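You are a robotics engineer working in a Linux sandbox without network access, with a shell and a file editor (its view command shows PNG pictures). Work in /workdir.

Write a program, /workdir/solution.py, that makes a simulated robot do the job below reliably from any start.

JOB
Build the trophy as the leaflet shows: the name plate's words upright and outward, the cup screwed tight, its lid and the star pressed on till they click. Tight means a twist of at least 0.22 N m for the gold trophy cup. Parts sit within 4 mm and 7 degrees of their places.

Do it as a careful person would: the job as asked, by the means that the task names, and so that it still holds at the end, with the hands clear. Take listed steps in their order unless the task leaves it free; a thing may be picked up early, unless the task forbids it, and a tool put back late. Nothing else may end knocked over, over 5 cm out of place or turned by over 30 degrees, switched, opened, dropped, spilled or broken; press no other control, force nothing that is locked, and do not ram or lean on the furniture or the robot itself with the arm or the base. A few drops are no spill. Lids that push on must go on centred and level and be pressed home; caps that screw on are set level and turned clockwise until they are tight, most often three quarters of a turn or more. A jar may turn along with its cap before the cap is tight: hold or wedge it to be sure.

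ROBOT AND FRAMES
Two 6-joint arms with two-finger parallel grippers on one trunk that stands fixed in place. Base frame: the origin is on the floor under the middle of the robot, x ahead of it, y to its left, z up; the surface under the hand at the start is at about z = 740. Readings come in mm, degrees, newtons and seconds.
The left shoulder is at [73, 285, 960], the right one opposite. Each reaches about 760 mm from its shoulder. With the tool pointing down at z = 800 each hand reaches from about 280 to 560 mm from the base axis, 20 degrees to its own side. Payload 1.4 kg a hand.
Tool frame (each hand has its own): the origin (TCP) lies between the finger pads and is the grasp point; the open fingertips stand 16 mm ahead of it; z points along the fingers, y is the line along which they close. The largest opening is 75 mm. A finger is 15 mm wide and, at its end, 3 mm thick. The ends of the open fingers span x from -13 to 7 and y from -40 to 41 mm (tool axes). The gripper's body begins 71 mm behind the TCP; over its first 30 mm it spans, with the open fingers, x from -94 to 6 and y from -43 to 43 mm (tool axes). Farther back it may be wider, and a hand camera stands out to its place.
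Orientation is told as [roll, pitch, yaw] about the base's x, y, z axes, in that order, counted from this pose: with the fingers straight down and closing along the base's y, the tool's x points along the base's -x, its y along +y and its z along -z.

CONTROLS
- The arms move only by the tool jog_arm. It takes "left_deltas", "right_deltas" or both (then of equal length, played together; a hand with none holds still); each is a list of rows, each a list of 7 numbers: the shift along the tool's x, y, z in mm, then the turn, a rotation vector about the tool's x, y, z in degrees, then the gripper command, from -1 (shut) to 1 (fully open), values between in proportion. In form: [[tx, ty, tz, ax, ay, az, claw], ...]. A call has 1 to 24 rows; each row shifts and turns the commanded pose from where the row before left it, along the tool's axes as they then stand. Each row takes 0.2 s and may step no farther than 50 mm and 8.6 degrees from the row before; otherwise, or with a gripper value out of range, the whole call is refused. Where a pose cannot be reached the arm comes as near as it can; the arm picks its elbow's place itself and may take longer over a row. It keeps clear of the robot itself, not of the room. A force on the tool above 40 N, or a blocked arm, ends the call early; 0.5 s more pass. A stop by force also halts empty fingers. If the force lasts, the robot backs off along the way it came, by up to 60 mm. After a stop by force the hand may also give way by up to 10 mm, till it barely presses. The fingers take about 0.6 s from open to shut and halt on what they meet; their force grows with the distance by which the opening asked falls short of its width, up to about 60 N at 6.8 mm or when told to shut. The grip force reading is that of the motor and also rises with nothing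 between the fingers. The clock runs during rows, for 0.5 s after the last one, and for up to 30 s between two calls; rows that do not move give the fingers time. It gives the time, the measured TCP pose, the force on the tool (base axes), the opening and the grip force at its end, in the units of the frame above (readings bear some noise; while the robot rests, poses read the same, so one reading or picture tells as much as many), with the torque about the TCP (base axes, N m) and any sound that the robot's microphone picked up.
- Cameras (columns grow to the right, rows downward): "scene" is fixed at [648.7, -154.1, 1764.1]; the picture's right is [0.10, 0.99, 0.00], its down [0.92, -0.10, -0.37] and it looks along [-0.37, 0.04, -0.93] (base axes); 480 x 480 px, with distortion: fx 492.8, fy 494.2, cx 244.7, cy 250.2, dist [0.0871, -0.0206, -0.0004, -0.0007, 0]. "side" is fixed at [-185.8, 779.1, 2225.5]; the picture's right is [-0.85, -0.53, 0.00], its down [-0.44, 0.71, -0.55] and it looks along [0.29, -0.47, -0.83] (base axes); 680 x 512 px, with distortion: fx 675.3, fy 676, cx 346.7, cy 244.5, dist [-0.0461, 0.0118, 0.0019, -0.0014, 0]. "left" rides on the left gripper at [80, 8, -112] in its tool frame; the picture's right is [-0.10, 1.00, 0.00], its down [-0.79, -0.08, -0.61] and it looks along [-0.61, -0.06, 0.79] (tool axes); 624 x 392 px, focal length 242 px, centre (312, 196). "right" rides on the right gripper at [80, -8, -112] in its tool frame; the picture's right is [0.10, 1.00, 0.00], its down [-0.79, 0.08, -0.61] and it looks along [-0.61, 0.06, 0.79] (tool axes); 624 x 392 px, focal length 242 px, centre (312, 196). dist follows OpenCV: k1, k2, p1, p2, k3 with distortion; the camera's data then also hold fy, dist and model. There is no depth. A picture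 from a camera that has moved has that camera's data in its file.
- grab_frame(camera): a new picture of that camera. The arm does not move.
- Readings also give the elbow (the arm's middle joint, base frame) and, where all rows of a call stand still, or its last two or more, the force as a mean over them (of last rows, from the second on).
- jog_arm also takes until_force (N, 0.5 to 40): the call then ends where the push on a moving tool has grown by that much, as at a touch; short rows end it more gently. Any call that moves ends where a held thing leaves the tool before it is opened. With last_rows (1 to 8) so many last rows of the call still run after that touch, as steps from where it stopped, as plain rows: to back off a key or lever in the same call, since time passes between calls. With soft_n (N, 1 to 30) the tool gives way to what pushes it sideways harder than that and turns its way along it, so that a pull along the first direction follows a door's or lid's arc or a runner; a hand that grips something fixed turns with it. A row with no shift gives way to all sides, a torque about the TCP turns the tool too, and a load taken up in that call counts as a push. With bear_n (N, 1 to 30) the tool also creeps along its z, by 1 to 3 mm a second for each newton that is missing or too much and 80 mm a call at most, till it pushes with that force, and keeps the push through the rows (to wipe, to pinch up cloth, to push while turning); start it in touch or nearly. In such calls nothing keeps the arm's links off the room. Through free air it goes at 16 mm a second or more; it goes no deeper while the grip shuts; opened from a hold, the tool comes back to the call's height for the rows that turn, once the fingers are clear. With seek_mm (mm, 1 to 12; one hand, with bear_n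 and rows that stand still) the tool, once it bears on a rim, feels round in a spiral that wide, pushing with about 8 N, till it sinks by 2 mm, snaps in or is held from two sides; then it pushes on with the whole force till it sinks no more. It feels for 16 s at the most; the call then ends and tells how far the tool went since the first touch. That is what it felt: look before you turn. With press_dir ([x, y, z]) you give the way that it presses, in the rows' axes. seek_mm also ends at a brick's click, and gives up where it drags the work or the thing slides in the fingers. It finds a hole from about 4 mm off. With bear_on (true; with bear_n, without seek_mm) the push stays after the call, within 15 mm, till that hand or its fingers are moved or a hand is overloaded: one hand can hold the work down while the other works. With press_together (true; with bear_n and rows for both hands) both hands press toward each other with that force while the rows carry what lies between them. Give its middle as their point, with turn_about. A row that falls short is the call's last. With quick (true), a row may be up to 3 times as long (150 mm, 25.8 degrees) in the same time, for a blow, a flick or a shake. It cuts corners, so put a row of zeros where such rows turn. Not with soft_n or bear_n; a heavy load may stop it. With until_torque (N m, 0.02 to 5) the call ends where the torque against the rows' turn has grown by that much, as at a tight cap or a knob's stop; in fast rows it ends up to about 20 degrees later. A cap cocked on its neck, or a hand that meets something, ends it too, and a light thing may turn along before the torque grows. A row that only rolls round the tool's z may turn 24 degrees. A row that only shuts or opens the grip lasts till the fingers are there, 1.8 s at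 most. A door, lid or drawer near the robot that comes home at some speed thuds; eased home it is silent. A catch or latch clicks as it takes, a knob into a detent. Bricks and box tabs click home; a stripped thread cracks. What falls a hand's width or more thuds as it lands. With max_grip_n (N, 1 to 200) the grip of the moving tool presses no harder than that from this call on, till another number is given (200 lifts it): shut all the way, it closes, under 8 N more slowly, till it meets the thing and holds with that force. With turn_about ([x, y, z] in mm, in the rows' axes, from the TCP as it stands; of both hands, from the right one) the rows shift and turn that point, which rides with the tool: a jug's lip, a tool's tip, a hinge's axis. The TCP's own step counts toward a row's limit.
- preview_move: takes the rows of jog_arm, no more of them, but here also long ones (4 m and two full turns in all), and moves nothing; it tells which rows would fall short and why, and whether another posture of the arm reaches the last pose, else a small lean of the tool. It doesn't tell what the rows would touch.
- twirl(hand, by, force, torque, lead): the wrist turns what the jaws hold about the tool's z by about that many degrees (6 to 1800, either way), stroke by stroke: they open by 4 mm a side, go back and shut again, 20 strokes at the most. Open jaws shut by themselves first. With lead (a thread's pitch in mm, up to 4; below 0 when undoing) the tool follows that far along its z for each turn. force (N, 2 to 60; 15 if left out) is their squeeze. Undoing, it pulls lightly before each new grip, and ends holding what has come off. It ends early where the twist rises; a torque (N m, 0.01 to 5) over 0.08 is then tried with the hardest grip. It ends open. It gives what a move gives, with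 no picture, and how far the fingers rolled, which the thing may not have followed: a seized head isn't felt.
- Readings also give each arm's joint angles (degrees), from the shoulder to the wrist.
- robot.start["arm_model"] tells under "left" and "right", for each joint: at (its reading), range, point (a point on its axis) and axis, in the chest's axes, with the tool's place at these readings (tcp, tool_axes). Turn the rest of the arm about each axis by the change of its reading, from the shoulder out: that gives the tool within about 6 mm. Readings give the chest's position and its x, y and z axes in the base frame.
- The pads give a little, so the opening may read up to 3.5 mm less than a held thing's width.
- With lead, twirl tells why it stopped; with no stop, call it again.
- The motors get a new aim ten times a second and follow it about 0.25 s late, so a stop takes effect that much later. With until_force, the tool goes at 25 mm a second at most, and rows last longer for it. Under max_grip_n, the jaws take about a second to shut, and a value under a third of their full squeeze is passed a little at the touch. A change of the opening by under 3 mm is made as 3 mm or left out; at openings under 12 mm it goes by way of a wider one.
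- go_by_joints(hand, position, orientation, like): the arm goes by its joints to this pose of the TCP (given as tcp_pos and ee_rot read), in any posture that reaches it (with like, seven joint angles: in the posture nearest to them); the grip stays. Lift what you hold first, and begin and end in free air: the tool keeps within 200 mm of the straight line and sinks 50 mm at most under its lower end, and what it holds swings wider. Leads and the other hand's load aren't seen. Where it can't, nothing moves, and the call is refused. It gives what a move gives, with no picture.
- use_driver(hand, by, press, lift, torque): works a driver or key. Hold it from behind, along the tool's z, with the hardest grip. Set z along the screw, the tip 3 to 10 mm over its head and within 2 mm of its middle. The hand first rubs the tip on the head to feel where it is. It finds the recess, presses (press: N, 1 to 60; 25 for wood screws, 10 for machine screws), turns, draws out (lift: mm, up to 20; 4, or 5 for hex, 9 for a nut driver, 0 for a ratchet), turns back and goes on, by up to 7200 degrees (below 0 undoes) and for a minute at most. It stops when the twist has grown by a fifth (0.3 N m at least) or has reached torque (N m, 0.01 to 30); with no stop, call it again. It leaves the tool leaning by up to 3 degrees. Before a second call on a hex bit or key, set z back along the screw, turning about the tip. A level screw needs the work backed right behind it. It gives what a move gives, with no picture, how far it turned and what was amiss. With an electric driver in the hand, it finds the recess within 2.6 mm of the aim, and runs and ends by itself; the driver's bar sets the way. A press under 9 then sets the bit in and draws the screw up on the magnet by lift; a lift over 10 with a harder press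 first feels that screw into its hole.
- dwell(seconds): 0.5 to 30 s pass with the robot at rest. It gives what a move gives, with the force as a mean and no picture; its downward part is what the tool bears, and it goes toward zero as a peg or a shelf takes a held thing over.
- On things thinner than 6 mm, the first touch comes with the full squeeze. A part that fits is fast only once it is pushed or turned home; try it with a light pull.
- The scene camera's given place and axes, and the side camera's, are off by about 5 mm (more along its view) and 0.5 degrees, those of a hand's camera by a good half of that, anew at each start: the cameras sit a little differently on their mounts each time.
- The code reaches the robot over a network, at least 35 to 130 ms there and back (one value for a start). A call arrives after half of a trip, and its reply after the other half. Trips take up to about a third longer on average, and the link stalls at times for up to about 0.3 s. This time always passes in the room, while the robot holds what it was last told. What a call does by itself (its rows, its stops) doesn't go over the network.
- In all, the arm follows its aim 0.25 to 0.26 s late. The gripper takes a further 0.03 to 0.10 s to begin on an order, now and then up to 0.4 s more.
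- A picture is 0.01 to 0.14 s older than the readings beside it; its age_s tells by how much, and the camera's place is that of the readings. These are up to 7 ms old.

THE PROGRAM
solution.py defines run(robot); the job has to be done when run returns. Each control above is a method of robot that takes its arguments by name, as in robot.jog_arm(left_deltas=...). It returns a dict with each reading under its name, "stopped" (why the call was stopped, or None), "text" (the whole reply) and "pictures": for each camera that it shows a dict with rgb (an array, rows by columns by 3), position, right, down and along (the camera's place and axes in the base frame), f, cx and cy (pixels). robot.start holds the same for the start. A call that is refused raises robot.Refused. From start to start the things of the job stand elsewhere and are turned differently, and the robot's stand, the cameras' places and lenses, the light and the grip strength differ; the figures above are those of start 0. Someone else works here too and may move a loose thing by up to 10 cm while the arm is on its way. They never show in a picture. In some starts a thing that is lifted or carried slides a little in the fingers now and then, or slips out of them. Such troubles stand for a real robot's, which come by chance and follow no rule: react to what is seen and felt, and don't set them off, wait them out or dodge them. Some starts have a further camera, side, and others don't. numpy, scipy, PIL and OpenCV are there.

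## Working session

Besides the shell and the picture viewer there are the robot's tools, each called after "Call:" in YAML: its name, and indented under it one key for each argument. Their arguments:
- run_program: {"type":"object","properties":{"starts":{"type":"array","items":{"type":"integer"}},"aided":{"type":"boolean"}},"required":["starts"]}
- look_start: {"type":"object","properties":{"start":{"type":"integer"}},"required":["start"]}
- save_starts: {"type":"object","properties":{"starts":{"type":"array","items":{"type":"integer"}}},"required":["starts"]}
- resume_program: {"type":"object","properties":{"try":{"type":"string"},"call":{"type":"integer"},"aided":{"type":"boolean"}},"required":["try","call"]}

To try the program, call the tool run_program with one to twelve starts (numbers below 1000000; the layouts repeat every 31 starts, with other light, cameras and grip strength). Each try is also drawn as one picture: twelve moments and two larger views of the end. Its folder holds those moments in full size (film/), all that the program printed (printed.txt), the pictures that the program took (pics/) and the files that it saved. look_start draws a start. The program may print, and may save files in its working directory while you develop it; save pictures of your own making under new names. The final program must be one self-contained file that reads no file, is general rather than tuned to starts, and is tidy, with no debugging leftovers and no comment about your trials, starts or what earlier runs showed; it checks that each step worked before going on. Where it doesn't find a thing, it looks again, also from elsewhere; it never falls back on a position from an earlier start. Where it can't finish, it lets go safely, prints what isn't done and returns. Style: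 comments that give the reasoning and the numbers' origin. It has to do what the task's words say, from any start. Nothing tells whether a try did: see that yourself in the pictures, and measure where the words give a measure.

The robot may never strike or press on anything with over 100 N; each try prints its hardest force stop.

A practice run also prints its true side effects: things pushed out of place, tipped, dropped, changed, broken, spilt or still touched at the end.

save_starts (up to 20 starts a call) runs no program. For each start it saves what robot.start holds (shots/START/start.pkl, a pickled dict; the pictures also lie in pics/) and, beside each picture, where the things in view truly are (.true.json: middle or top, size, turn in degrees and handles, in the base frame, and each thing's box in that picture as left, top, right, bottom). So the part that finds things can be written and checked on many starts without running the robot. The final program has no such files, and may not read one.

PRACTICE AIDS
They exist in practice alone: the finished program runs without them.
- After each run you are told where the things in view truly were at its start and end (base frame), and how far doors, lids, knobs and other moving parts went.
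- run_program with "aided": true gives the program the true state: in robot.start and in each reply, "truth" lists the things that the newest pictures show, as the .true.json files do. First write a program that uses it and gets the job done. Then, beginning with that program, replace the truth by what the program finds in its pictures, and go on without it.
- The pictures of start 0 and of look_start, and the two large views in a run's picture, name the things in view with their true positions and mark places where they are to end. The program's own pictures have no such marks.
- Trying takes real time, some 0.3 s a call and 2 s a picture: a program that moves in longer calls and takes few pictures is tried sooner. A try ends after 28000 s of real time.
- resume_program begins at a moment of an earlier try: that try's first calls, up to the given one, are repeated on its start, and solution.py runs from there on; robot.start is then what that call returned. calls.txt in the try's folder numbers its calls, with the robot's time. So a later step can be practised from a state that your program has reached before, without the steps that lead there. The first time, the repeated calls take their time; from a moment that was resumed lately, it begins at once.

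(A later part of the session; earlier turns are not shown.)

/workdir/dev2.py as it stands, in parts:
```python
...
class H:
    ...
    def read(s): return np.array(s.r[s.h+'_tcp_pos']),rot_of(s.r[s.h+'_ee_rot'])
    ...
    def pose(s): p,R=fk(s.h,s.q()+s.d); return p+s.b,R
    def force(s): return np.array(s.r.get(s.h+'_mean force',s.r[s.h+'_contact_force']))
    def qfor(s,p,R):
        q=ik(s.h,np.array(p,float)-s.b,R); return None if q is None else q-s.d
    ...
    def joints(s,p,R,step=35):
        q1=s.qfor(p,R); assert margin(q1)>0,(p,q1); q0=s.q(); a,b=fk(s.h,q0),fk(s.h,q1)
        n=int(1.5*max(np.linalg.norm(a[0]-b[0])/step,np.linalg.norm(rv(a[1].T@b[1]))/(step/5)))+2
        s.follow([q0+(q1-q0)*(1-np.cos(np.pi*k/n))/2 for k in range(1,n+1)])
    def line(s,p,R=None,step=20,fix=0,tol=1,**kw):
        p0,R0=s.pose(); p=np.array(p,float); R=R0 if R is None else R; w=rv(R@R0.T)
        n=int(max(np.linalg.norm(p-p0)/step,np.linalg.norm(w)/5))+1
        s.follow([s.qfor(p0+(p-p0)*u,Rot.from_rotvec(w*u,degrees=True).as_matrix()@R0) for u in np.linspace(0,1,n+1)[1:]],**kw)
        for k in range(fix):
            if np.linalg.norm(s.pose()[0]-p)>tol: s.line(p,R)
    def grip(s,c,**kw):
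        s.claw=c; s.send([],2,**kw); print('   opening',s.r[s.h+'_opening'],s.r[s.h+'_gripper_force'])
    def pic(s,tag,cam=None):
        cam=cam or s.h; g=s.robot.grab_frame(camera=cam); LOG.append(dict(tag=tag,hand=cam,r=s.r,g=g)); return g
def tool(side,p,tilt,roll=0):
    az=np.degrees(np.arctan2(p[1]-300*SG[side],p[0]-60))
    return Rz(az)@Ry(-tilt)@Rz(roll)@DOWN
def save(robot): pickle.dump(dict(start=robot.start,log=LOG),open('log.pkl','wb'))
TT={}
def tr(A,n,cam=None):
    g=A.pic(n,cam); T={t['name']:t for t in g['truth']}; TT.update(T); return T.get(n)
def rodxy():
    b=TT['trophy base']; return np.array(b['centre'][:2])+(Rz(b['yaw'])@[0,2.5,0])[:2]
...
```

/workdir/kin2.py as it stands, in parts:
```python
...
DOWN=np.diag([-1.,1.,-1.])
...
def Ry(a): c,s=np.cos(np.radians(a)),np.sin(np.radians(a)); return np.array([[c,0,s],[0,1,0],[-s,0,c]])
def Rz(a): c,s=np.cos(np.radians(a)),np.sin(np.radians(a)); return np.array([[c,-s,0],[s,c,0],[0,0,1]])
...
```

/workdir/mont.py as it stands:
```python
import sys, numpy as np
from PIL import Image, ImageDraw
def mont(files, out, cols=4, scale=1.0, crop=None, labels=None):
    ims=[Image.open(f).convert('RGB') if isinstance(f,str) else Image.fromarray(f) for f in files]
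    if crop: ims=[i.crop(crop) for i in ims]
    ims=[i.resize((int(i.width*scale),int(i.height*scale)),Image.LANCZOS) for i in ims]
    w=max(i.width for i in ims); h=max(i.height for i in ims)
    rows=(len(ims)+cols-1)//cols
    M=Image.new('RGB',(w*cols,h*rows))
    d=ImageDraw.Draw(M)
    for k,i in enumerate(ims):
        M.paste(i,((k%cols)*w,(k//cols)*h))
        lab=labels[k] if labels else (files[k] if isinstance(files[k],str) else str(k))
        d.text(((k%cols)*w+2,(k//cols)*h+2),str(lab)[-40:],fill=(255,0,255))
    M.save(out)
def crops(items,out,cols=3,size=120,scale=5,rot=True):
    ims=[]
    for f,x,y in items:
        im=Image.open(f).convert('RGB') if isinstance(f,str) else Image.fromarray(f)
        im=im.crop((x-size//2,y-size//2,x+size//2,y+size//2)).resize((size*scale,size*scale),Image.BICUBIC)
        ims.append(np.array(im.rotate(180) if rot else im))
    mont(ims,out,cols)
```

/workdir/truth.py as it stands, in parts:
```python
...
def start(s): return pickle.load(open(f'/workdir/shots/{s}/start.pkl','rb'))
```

```bash
cd /workdir && head -14 runs/023_start0/printed.txt | cut -c1-220
```

```text
   opening 49.0 0.0
   opening 21.1 59.9
{'name': 'red star', 'centre': [261.0, 281.0, 778.0], 'size': [36.0, 14.0, 49.0], 'yaw': -10.0, 'tilt': 96, 'foot_top_z': [767.0, 788.0]} [257.1 284.2 793. ]
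   opening 49.0 0.2
[381.7 264.5 757.5] [ 12.9  34.7 116.4  32.1  88.8 -85.7]
   opening 33.8 59.6
{'name': 'red star', 'centre': [387.0, 267.0, 746.0], 'size': [36.0, 14.0, 49.0], 'yaw': 0.0, 'tilt': 94, 'foot_top_z': [736.0, 756.0]} [384.1 263.1 759.4]
{'name': 'red star', 'centre': [384.0, 267.0, 805.0], 'size': [36.0, 14.0, 49.0], 'yaw': 0.0, 'tilt': 94, 'foot_top_z': [795.0, 815.0]} [381.5 263.3 817.9]
{'name': 'red star', 'centre': [276.0, -114.0, 1050.0], 'size': [36.0, 14.0, 49.0], 'yaw': 24.0, 'tilt': 12, 'foot_top_z': [1022.0, 1078.0]} [-2.9  9.5 33.9]
{'name': 'red star', 'centre': [274.0, -103.0, 1026.0], 'size': [36.0, 14.0, 49.0], 'yaw': 24.0, 'tilt': 11, 'foot_top_z': [998.0, 1054.0]} [-1.6 10.9 34.4]
{'name': 'red star', 'centre': [276.0, -102.0, 1013.0], 'size': [36.0, 14.0, 49.0], 'yaw': 24.0, 'tilt': 11, 'foot_top_z': [985.0, 1041.0]} [-1.9 11.1 34.2]
  tap (0, 0) [1.9 0.4 7.2] [ 2.1  0.8 -1.2] [0.3 0.1 1.5] [276.0, -101.0, 1006.0] 11 24.0
  tap (0, 0) [ 0.3 -0.1 10.7] [ 0.2 -0.7 -2.4] [-1.  -0.3  1.5] [273.0, -103.0, 1006.0] 17 25.0
  tap (1.2, 0) [ 0.3 -0.3  7.7] [ 1.6 -0.  -2.5] [ 0.7 -0.6  0.9] [276.0, -103.0, 1006.0] 17 26.0
```

```bash
cd /workdir
cat > ex13.py <<'EOF'
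def run(robot):
    W={'r':robot.grab_frame(camera='scene')}; TT.update({t['name']:t for t in W['r']['truth']}); W['r']=robot.dwell(seconds=.5)
    L=H(robot,'left',W); R=H(robot,'right',W); n='red star'; A=L
    try:
        tr(L,n); t=TT[n]; a=-(Rz(t['yaw'])@[0,1,0]); c=np.array(t['centre'],float)-a*1+[3,4,0]; c[2]=756
        Rr=np.c_[-a,np.cross([0,0,-1],-a),[0,0,-1]]; print(c,A.qfor(c,Rr))
        A.grip(.4); A.joints(c+[0,0,100],Rr); A.line(c+[0,0,50],Rr,fix=1); A.pic('star'); A.line(c+[0,0,8],Rr,fix=1); A.line(c,Rr,step=3,fix=1); A.pic('star'); A.grip(-1); print(tr(A,n),A.pose()[0]); A.line(c+[0,0,60],Rr,step=10); print(tr(A,n),A.pose()[0])
        A.line(c+[0,0,200],Rr)
        xy=np.array(TT['gold cup lid']['centre'][:2],float); Rh=tool('left',xy,97)
        A.joints([450,200,1060],tool('left',[450,200],60),step=20); A.joints(np.r_[xy,1060],Rh,step=20)
        for k in range(3):
            t=tr(A,n); off=A.pose()[0]-t['centre']+[0,0,24.5]; print(t,off); A.line(np.r_[xy,982+[20,8,8][k]]+off,Rh)
        G=np.r_[xy,982]+off; deep=5
        for k,d in enumerate([(0,0),(0,0),(1.2,0),(-1.2,0),(0,1.2),(0,-1.2),(0,0),(2,2),(-2,2),(2,-2),(-2,-2)]):
            g=G+[*d,0]; A.line(g+[0,0,7],Rh,fix=2); e0=A.pose()[0]-g
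            A.line(g-[0,0,deep],Rh,step=2.5,free=False); e=A.pose()[0]-g; t=tr(A,n)
            print('  tap',d,e0,e,A.force(),t['centre'],t['tilt'],t['yaw'])
            if t['centre'][2]<1004.5: break
        else: return
        for d in (8,12,16): A.line(g-[0,0,d],Rh,step=2.5,free=False); t=tr(A,n); print(d,A.force(),t['centre'],t['tilt'])
        A.line(A.pose()[0]+[0,0,1],free=False); A.grip(.6); print(tr(A,n)); A.line(A.pose()[0]-Rh[:,2]*60+[0,0,20]); print(tr(A,n))
    finally: save(robot)
EOF
cat kin2.py dev2.py ex13.py > solution.py; sed -n '484,492p' runs/023_start0/calls.txt; python3 -c "
import pickle
D=pickle.load(open('runs/023_start0/log.pkl','rb'))
print([(e['tag'],e['r']['clock']) for e in D['log'][:6]])"
```

```text
484 595.6 s jog_arm
485 595.6 s grab_frame
486 597.8 s jog_arm
487 599.0 s jog_arm
488 601.7 s jog_arm
489 602.9 s jog_arm
490 604.6 s jog_arm
491 604.7 s grab_frame
492 610.0 s jog_arm
[('red star', 582.4), ('star', 592.6), ('red star', 595.6), ('red star', 604.6), ('star', 616.9), ('star', 621.6)]
```

Call:
resume_program:
  try: "023_start0"
  call: 491
  aided: true

```text
start 0: the program crashed; ended at 648 s after 28 calls; force stops 0; side effects: none; picture: runs/024_start0/film.png
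truly, at the start (base frame, mm): trophy base middle [336.0, -165.0, 824.0], turned -98.0 degrees; silver name plate middle [467.0, 98.0, 763.0], turned -94.0 degrees; white marble drum middle [492.0, -93.0, 749.0], turned -76.0 degrees; gold column dish middle [357.0, -427.0, 746.0], turned -138.0 degrees; blue column middle [388.0, -14.0, 775.0], turned -54.0 degrees; silver column top middle [494.0, -198.0, 748.0], turned 39.0 degrees; gold cup stem middle [370.0, 119.0, 754.0], turned 31.0 degrees; gold trophy cup middle [231.0, -478.0, 769.0], turned -164.0 degrees; gold cup lid middle [263.0, -345.0, 755.0], turned -144.0 degrees; red star middle [226.0, 285.0, 746.0], turned -9.0 degrees; parts stand middle [466.0, 73.0, 747.0], turned -94.0 degrees; leaflet middle [663.0, -20.0, 873.0], turned -90.0 degrees
truly, at the end (base frame, mm): trophy base middle [276.0, -104.0, 824.0], turned 36.0 degrees; silver name plate middle [467.0, 98.0, 763.0], turned -94.0 degrees; white marble drum middle [274.0, -102.0, 779.0], turned 74.0 degrees; gold column dish middle [274.0, -102.0, 794.0], turned 62.0 degrees; blue column middle [274.0, -102.0, 827.0], turned 71.0 degrees; silver column top middle [274.0, -102.0, 864.0], turned 179.0 degrees; gold cup stem middle [274.0, -102.0, 885.0], turned 117.0 degrees; gold trophy cup middle [274.0, -102.0, 928.0], turned -146.0 degrees; gold cup lid middle [274.0, -102.0, 967.0], turned -87.0 degrees; red star middle [279.0, -262.0, 746.0], turned -85.0 degrees
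[385.2 271.  756. ] [ 11.8  35.2 115.9  32.1  88.8 -86.9]
   opening 52.1 0.0
   opening 20.7 60.1
{'name': 'red star', 'centre': [386.0, 264.0, 746.0], 'size': [36.0, 14.0, 49.0], 'yaw': -10.0, 'tilt': 95, 'foot_top_z': [736.0, 755.0]} [383.1 272.9 759.2]
{'name': 'red star', 'centre': [386.0, 261.0, 801.0], 'size': [36.0, 14.0, 49.0], 'yaw': -10.0, 'tilt': 94, 'foot_top_z': [792.0, 810.0]} [383.8 271.1 814. ]
   TEXT heard: thud
   STOP stopped in row 18 (left hand): the held thing left the tool; the commanded pose is now the measured one [0.5, 0.7, 1.7]
{'name': 'red star', 'centre': [279.0, -262.0, 746.0], 'size': [36.0, 14.0, 49.0], 'yaw': -85.0, 'tilt': 95, 'foot_top_z': [736.0, 756.0]} [ 83.5 216.9 331.6]
{'name': 'red star', 'centre': [279.0, -262.0, 746.0], 'size': [36.0, 14.0, 49.0], 'yaw': -85.0, 'tilt': 95, 'foot_top_z': [736.0, 756.0]} [ 80.8 377.7 610. ]
Traceback (most recent call last):
  File "solution.py", line 130, in run
    t=tr(A,n); off=A.pose()[0]-t['centre']+[0,0,24.5]; print(t,off); A.line(np.r_[xy,982+[20,8,8][k]]+off,Rh)
                                                                     ~~~~~~^^^^^^^^^^^^^^^^^^^^^^^^^^^^^^^^^^
  File "solution.py", line 86, in line
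    s.follow([s.qfor(p0+(p-p0)*u,Rot.from_rotvec(w*u,degrees=True).as_matrix()@R0) for u in np.linspace(0,1,n+1)[1:]],**kw)
    ~~~~~~~~^^^^^^^^^^^^^^^^^^^^^^^^^^^^^^^^^^^^^^^^^^^^^^^^^^^^^^^^^^^^^^^^^^^^^^^^^^^^^^^^^^^^^^^^^^^^^^^^^^^^^^^^^^^^^^^
  File "solution.py", line 75, in follow
    go=abs(q-at)>.12; way=np.where(go,np.sign(q-at),way); at=np.where(go,q,at); s.trim=s.give(q,s.F)
           ~^~~
TypeError: unsupported operand type(s) for -: 'NoneType' and 'float'
```

```bash
cd /workdir && head -8 runs/024_start0/printed.txt | cut -c1-220
```

```text
[385.2 271.  756. ] [ 11.8  35.2 115.9  32.1  88.8 -86.9]
   opening 52.1 0.0
   opening 20.7 60.1
{'name': 'red star', 'centre': [386.0, 264.0, 746.0], 'size': [36.0, 14.0, 49.0], 'yaw': -10.0, 'tilt': 95, 'foot_top_z': [736.0, 755.0]} [383.1 272.9 759.2]
{'name': 'red star', 'centre': [386.0, 261.0, 801.0], 'size': [36.0, 14.0, 49.0], 'yaw': -10.0, 'tilt': 94, 'foot_top_z': [792.0, 810.0]} [383.8 271.1 814. ]
   TEXT heard: thud
   STOP stopped in row 18 (left hand): the held thing left the tool; the commanded pose is now the measured one [0.5, 0.7, 1.7]
{'name': 'red star', 'centre': [279.0, -262.0, 746.0], 'size': [36.0, 14.0, 49.0], 'yaw': -85.0, 'tilt': 95, 'foot_top_z': [736.0, 756.0]} [ 83.5 216.9 331.6]
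```

```bash
cd /workdir && python3 -c "
import pickle
from mont import crops
import numpy as np
L=pickle.load(open('runs/024_start0/log.pkl','rb'))['log']; L2=pickle.load(open('runs/023_start0/log.pkl','rb'))['log']
im=lambda L,i:L[i]['g']['pictures'][L[i]['hand']]['rgb']
crops([(im(L,2),312,170),(im(L,3),312,170),(im(L,4),312,170),(im(L2,2),312,170),(im(L2,7),312,170),(im(L2,10),312,170)],'tmp/a.png',3,130,4)
"
```

```text
(no output)
```

View /workdir/tmp/a.png

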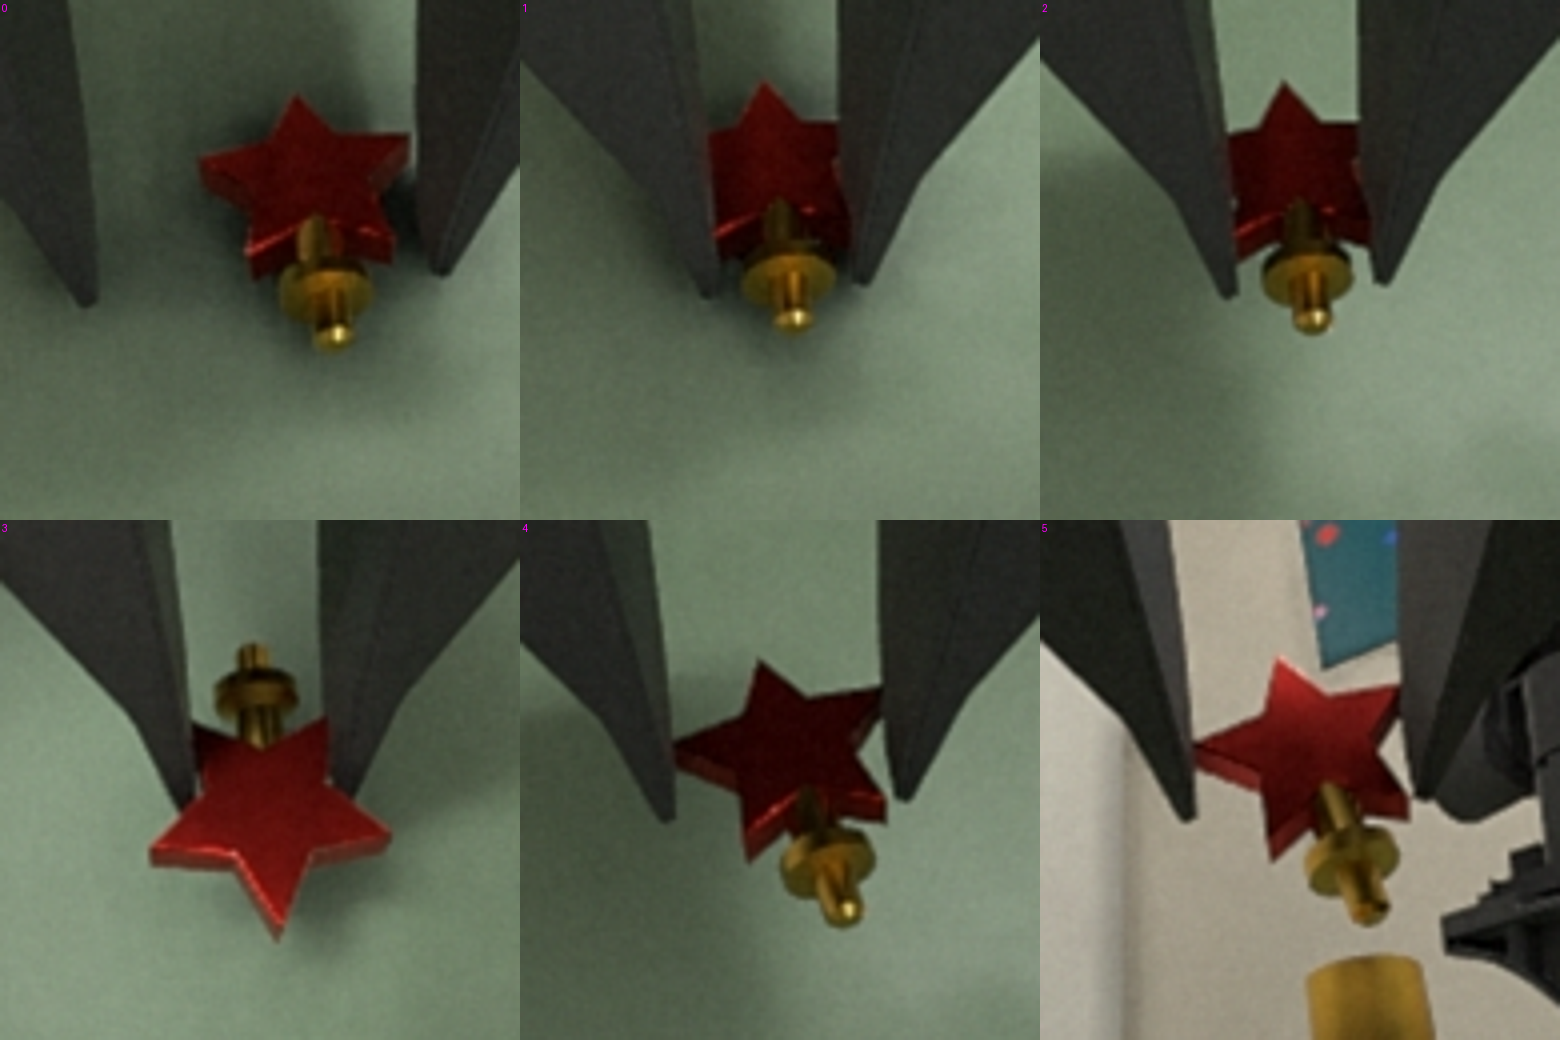

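```bash
cd /workdir
cat > ex15.py <<'EOF'
def run(robot):
    W={'r':robot.start}; L=H(robot,'left',W); R=H(robot,'right',W); TT.update({t['name']:t for t in robot.start['truth']})
    try:
        L.joints([400,400,1000],tool('left',[400,400],20)); L.joints([330,400,860],tool('left',[330,400],-10))
        R.joints([330,-400,1000],tool('right',[330,-400],20)); R.joints([430,-560,860],tool('right',[430,-560],5))
        for c in (1,.6,.2,-.2,-.6,-1):
            for A in L,R: A.grip(c); A.pic('fingers')
        R.joints([330,-400,1000],tool('right',[330,-400],20)); L.joints([300,330,1020],tool('left',[300,330],20))
        tr(R,'trophy base','scene'); b=rodxy(); Rr=tool('right',b,10); R.grip(1)
        R.joints(np.r_[b,960]+[0,-3,0],Rr); R.line(np.r_[b,885]+[0,-3,0],Rr,fix=1); R.grip(-1); R.F=np.array([0,0,8.]); R.line(np.r_[b,960],Rr)
        y0=TT['trophy base']['yaw']; Rn=Rz(-y0-180)@Rr
        R.line([400,-60,960],Rr); R.joints([400,-40,960],Rn); t=tr(R,'trophy base','scene'); print(t)
        L.grip(1)
        for tilt,at in [(20,(75,0,-45)),(20,(75,25,-50)),(20,(75,-25,-50)),(45,(60,0,-50))]:
            t=tr(R,'trophy base','scene'); n=Rz(t['yaw'])@[0,-1,0]; X=np.r_[t['centre'][:2],t['foot_top_z'][0]+27]+n*45
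            Rl=Rz(-20)@Ry(-tilt)@DOWN; p=X-Rl@at
            try: L.joints(p+[0,90,20],Rl); L.line(p,Rl,fix=1); L.pic('holder'); L.line(p+[0,90,20],Rl)
            except Exception as e: print(e)
    finally: save(robot)
EOF
python3 - <<'EOF'
s=open('/workdir/ex15.py').read()
a=s.index("        tr(R,'trophy base','scene'); b=rodxy()"); b=s.index("    finally")
s=s[:a]+"""        R.grip(1); t=tr(R,'trophy base','scene'); b=rodxy(); n=Rz(t['yaw'])@[0,-1,0]; az=t['yaw']+90
        for turn,tilt,at in [(90,0,(75,55,-6)),(90,0,(95,55,-6)),(70,15,(70,60,-15)),(90,25,(62,55,-25))]:
            for end in (30,-30):
                X=np.r_[b,766]+n*47+Rz(t['yaw'])@[end,0,0]; Rr=Rz(az+turn)@Ry(-tilt)@DOWN; p=X-Rr@(np.array(at)*[1,-1,1])
                try: R.joints(np.r_[p[:2],960],Rr); R.line(p,Rr,fix=1); R.pic('holder'); R.line(np.r_[p[:2],960],Rr)
                except Exception as e: print(e)
"""+s[b:]
open('/workdir/ex15.py','w').write(s)
EOF
cat kin2.py dev2.py ex15.py > solution.py
```

```text
(no output)
```

Call:
run_program:
  starts: [0]
  aided: true

```text
start 0: the program ran to its end; ended at 97 s after 77 calls; force stops 0; side effects: none; picture: runs/025_start0/film.png
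truly, at the start (base frame, mm): trophy base middle [336.0, -165.0, 824.0], turned -98.0 degrees; silver name plate middle [467.0, 98.0, 763.0], turned -94.0 degrees; white marble drum middle [492.0, -93.0, 749.0], turned -76.0 degrees; gold column dish middle [357.0, -427.0, 746.0], turned -138.0 degrees; blue column middle [388.0, -14.0, 775.0], turned -54.0 degrees; silver column top middle [494.0, -198.0, 748.0], turned 39.0 degrees; gold cup stem middle [370.0, 119.0, 754.0], turned 31.0 degrees; gold trophy cup middle [231.0, -478.0, 769.0], turned -164.0 degrees; gold cup lid middle [263.0, -345.0, 755.0], turned -144.0 degrees; red star middle [226.0, 285.0, 746.0], turned -9.0 degrees; parts stand middle [466.0, 73.0, 747.0], turned -94.0 degrees; leaflet middle [663.0, -20.0, 873.0], turned -90.0 degrees
truly, at the end (base frame, mm): trophy base middle [336.0, -165.0, 824.0], turned -98.0 degrees; silver name plate middle [467.0, 98.0, 763.0], turned -94.0 degrees; white marble drum middle [492.0, -93.0, 749.0], turned -76.0 degrees; gold column dish middle [357.0, -427.0, 746.0], turned -138.0 degrees; blue column middle [388.0, -14.0, 775.0], turned -54.0 degrees; silver column top middle [494.0, -198.0, 748.0], turned 39.0 degrees; gold cup stem middle [370.0, 119.0, 754.0], turned 31.0 degrees; gold trophy cup middle [231.0, -478.0, 769.0], turned -164.0 degrees; gold cup lid middle [263.0, -345.0, 755.0], turned -144.0 degrees; red star middle [226.0, 285.0, 746.0], turned -9.0 degrees; parts stand middle [466.0, 73.0, 747.0], turned -94.0 degrees
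   opening 75.0 0.0
   opening 75.0 0.0
   opening 60.0 0.0
   opening 60.0 0.1
   opening 45.0 0.1
   opening 45.0 0.0
   opening 30.0 0.0
   opening 30.0 0.2
   opening 15.0 0.1
   opening 15.0 0.2
   opening 0.0 45.8
   opening 0.0 46.2
   opening 74.9 0.1
```

```bash
cd /workdir && python3 -c "
import pickle
from mont import mont
import numpy as np
L=pickle.load(open('runs/025_start0/log.pkl','rb'))['log']
ims=[np.rot90(e['g']['pictures'][e['hand']]['rgb'],2) for e in L if e['tag']=='holder']
mont(ims,'tmp/a.png',3,.9)
"
```

```text
(no output)
```

View /workdir/tmp/a.png

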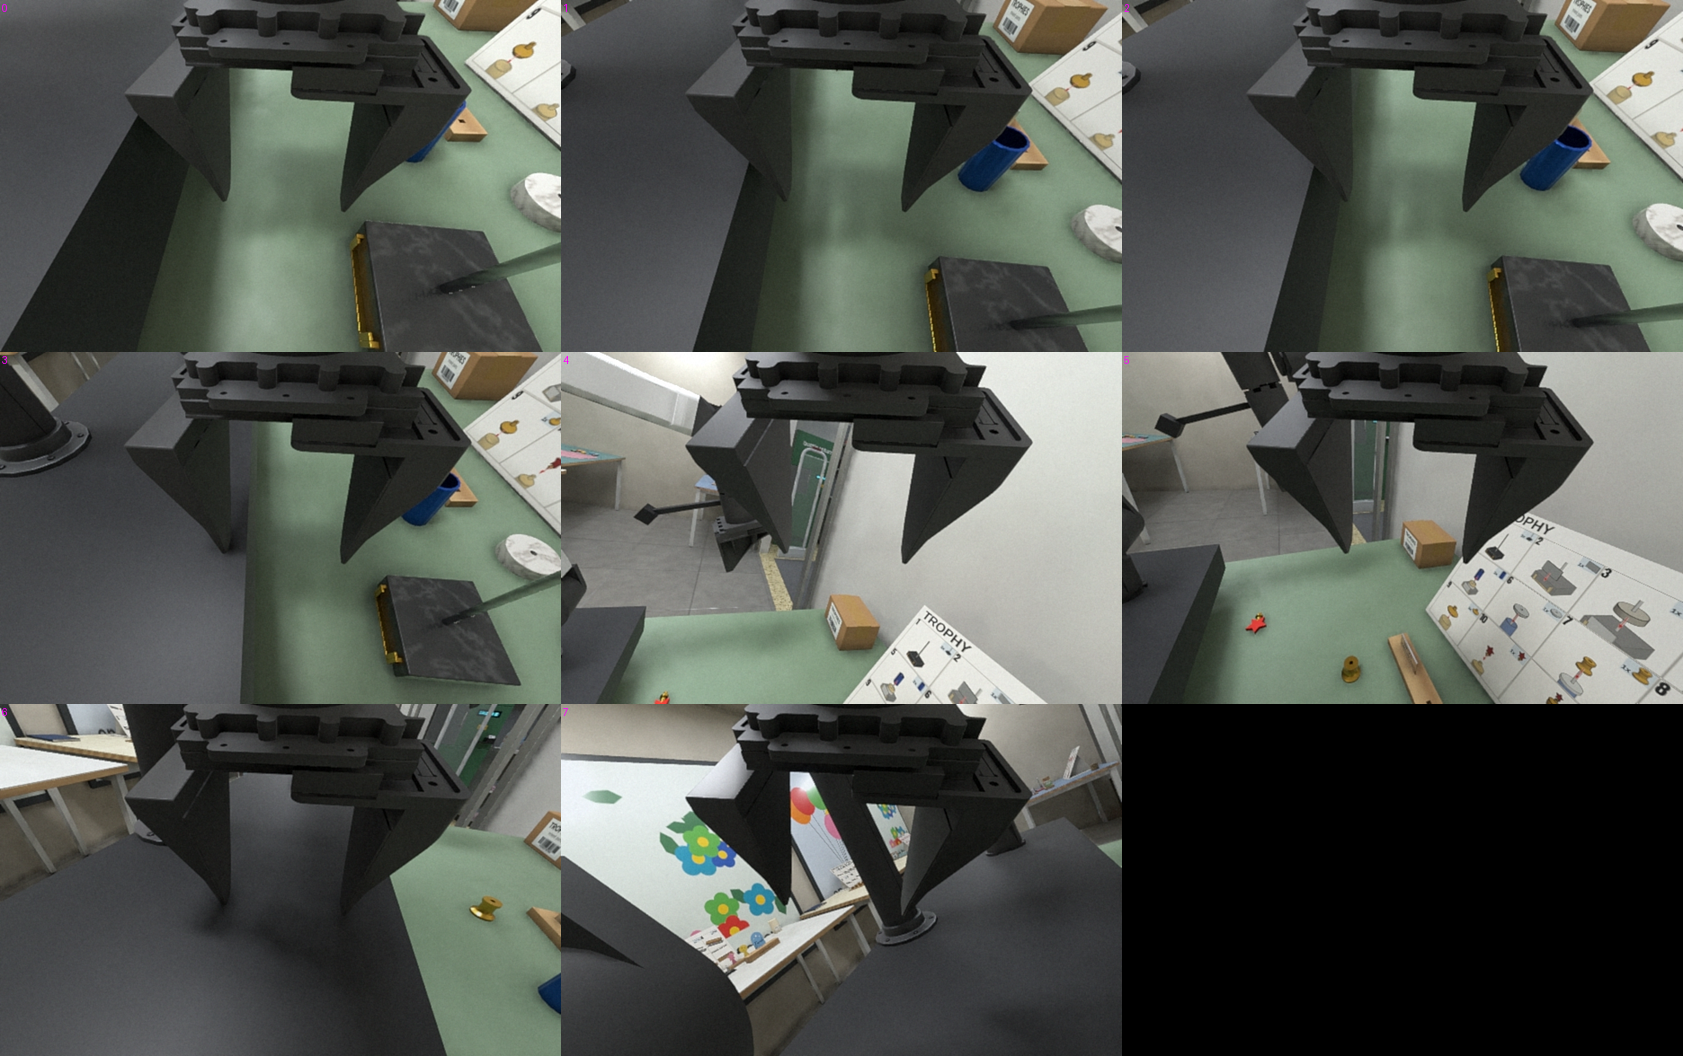

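```bash
cd /workdir; ls -la; ls runs
```

```text
total 160
drwxr-xr-x  7 agent agent 4096 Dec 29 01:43 .
drwxr-xr-x 22 root  root  4096 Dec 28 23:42 ..
-rw-r--r--  1 agent agent 2058 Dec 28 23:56 cal1.py
-rw-r--r--  1 agent agent 3171 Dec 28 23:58 cal2.py
-rw-r--r--  1 agent agent 1873 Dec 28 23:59 cal3.py
-rw-r--r--  1 agent agent 2192 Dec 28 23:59 cal4.py
-rw-r--r--  1 agent agent 2486 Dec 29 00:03 dev.py
-rw-r--r--  1 agent agent 5314 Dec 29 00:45 dev2.py
-rw-r--r--  1 agent agent 2651 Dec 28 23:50 ex1.py
-rw-r--r--  1 agent agent  668 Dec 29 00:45 ex10.py
-rw-r--r--  1 agent agent 1020 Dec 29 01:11 ex11.py
-rw-r--r--  1 agent agent 1062 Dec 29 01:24 ex12.py
-rw-r--r--  1 agent agent 1740 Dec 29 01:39 ex13.py
-rw-r--r--  1 agent agent  991 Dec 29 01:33 ex14.py
-rw-r--r--  1 agent agent 1134 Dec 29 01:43 ex15.py
-rw-r--r--  1 agent agent 1591 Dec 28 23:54 ex2.py
-rw-r--r--  1 agent agent 1023 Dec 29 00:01 ex3.py
-rw-r--r--  1 agent agent 1242 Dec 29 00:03 ex4.py
-rw-r--r--  1 agent agent 1973 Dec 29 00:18 ex5.py
-rw-r--r--  1 agent agent 2632 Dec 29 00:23 ex6.py
-rw-r--r--  1 agent agent 1904 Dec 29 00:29 ex7.py
-rw-r--r--  1 agent agent 1264 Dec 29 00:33 ex8.py
-rw-r--r--  1 agent agent 1336 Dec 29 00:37 ex9.py
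-rw-r--r--  1 agent agent 1599 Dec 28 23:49 kin.py
-rw-r--r--  1 agent agent 1925 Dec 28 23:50 kin2.py
-rw-r--r--  1 agent agent 1134 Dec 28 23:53 mont.py
drwxr-xr-x  2 agent agent 4096 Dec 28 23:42 pics
drwxr-xr-x 29 agent agent 4096 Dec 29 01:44 runs
-rw-r--r--  1 agent agent  868 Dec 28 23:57 seg0.py
drwxr-xr-x 33 agent agent 4096 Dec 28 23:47 shots
-rw-r--r--  1 agent agent 8373 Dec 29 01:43 solution.py
drwxr-xr-x  3 agent agent 4096 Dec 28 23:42 start0
drwxr-xr-x  2 agent agent 4096 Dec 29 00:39 tmp
-rw-r--r--  1 agent agent  294 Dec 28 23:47 truth.py
-rw-r--r--  1 agent agent 6837 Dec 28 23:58 vis0.py
003_start1
004_start0
005_start0
005_start11
005_start4
006_start0
007_start0
008_start0
009_start0
010_start0
011_start0
012_start0
012_start35
012_start4
013_start0
014_start0
015_start0
016_start0
017_start0
018_start0
019_start0
020_start0
021_start0
022_start0
023_start0
024_start0
025_start0
```

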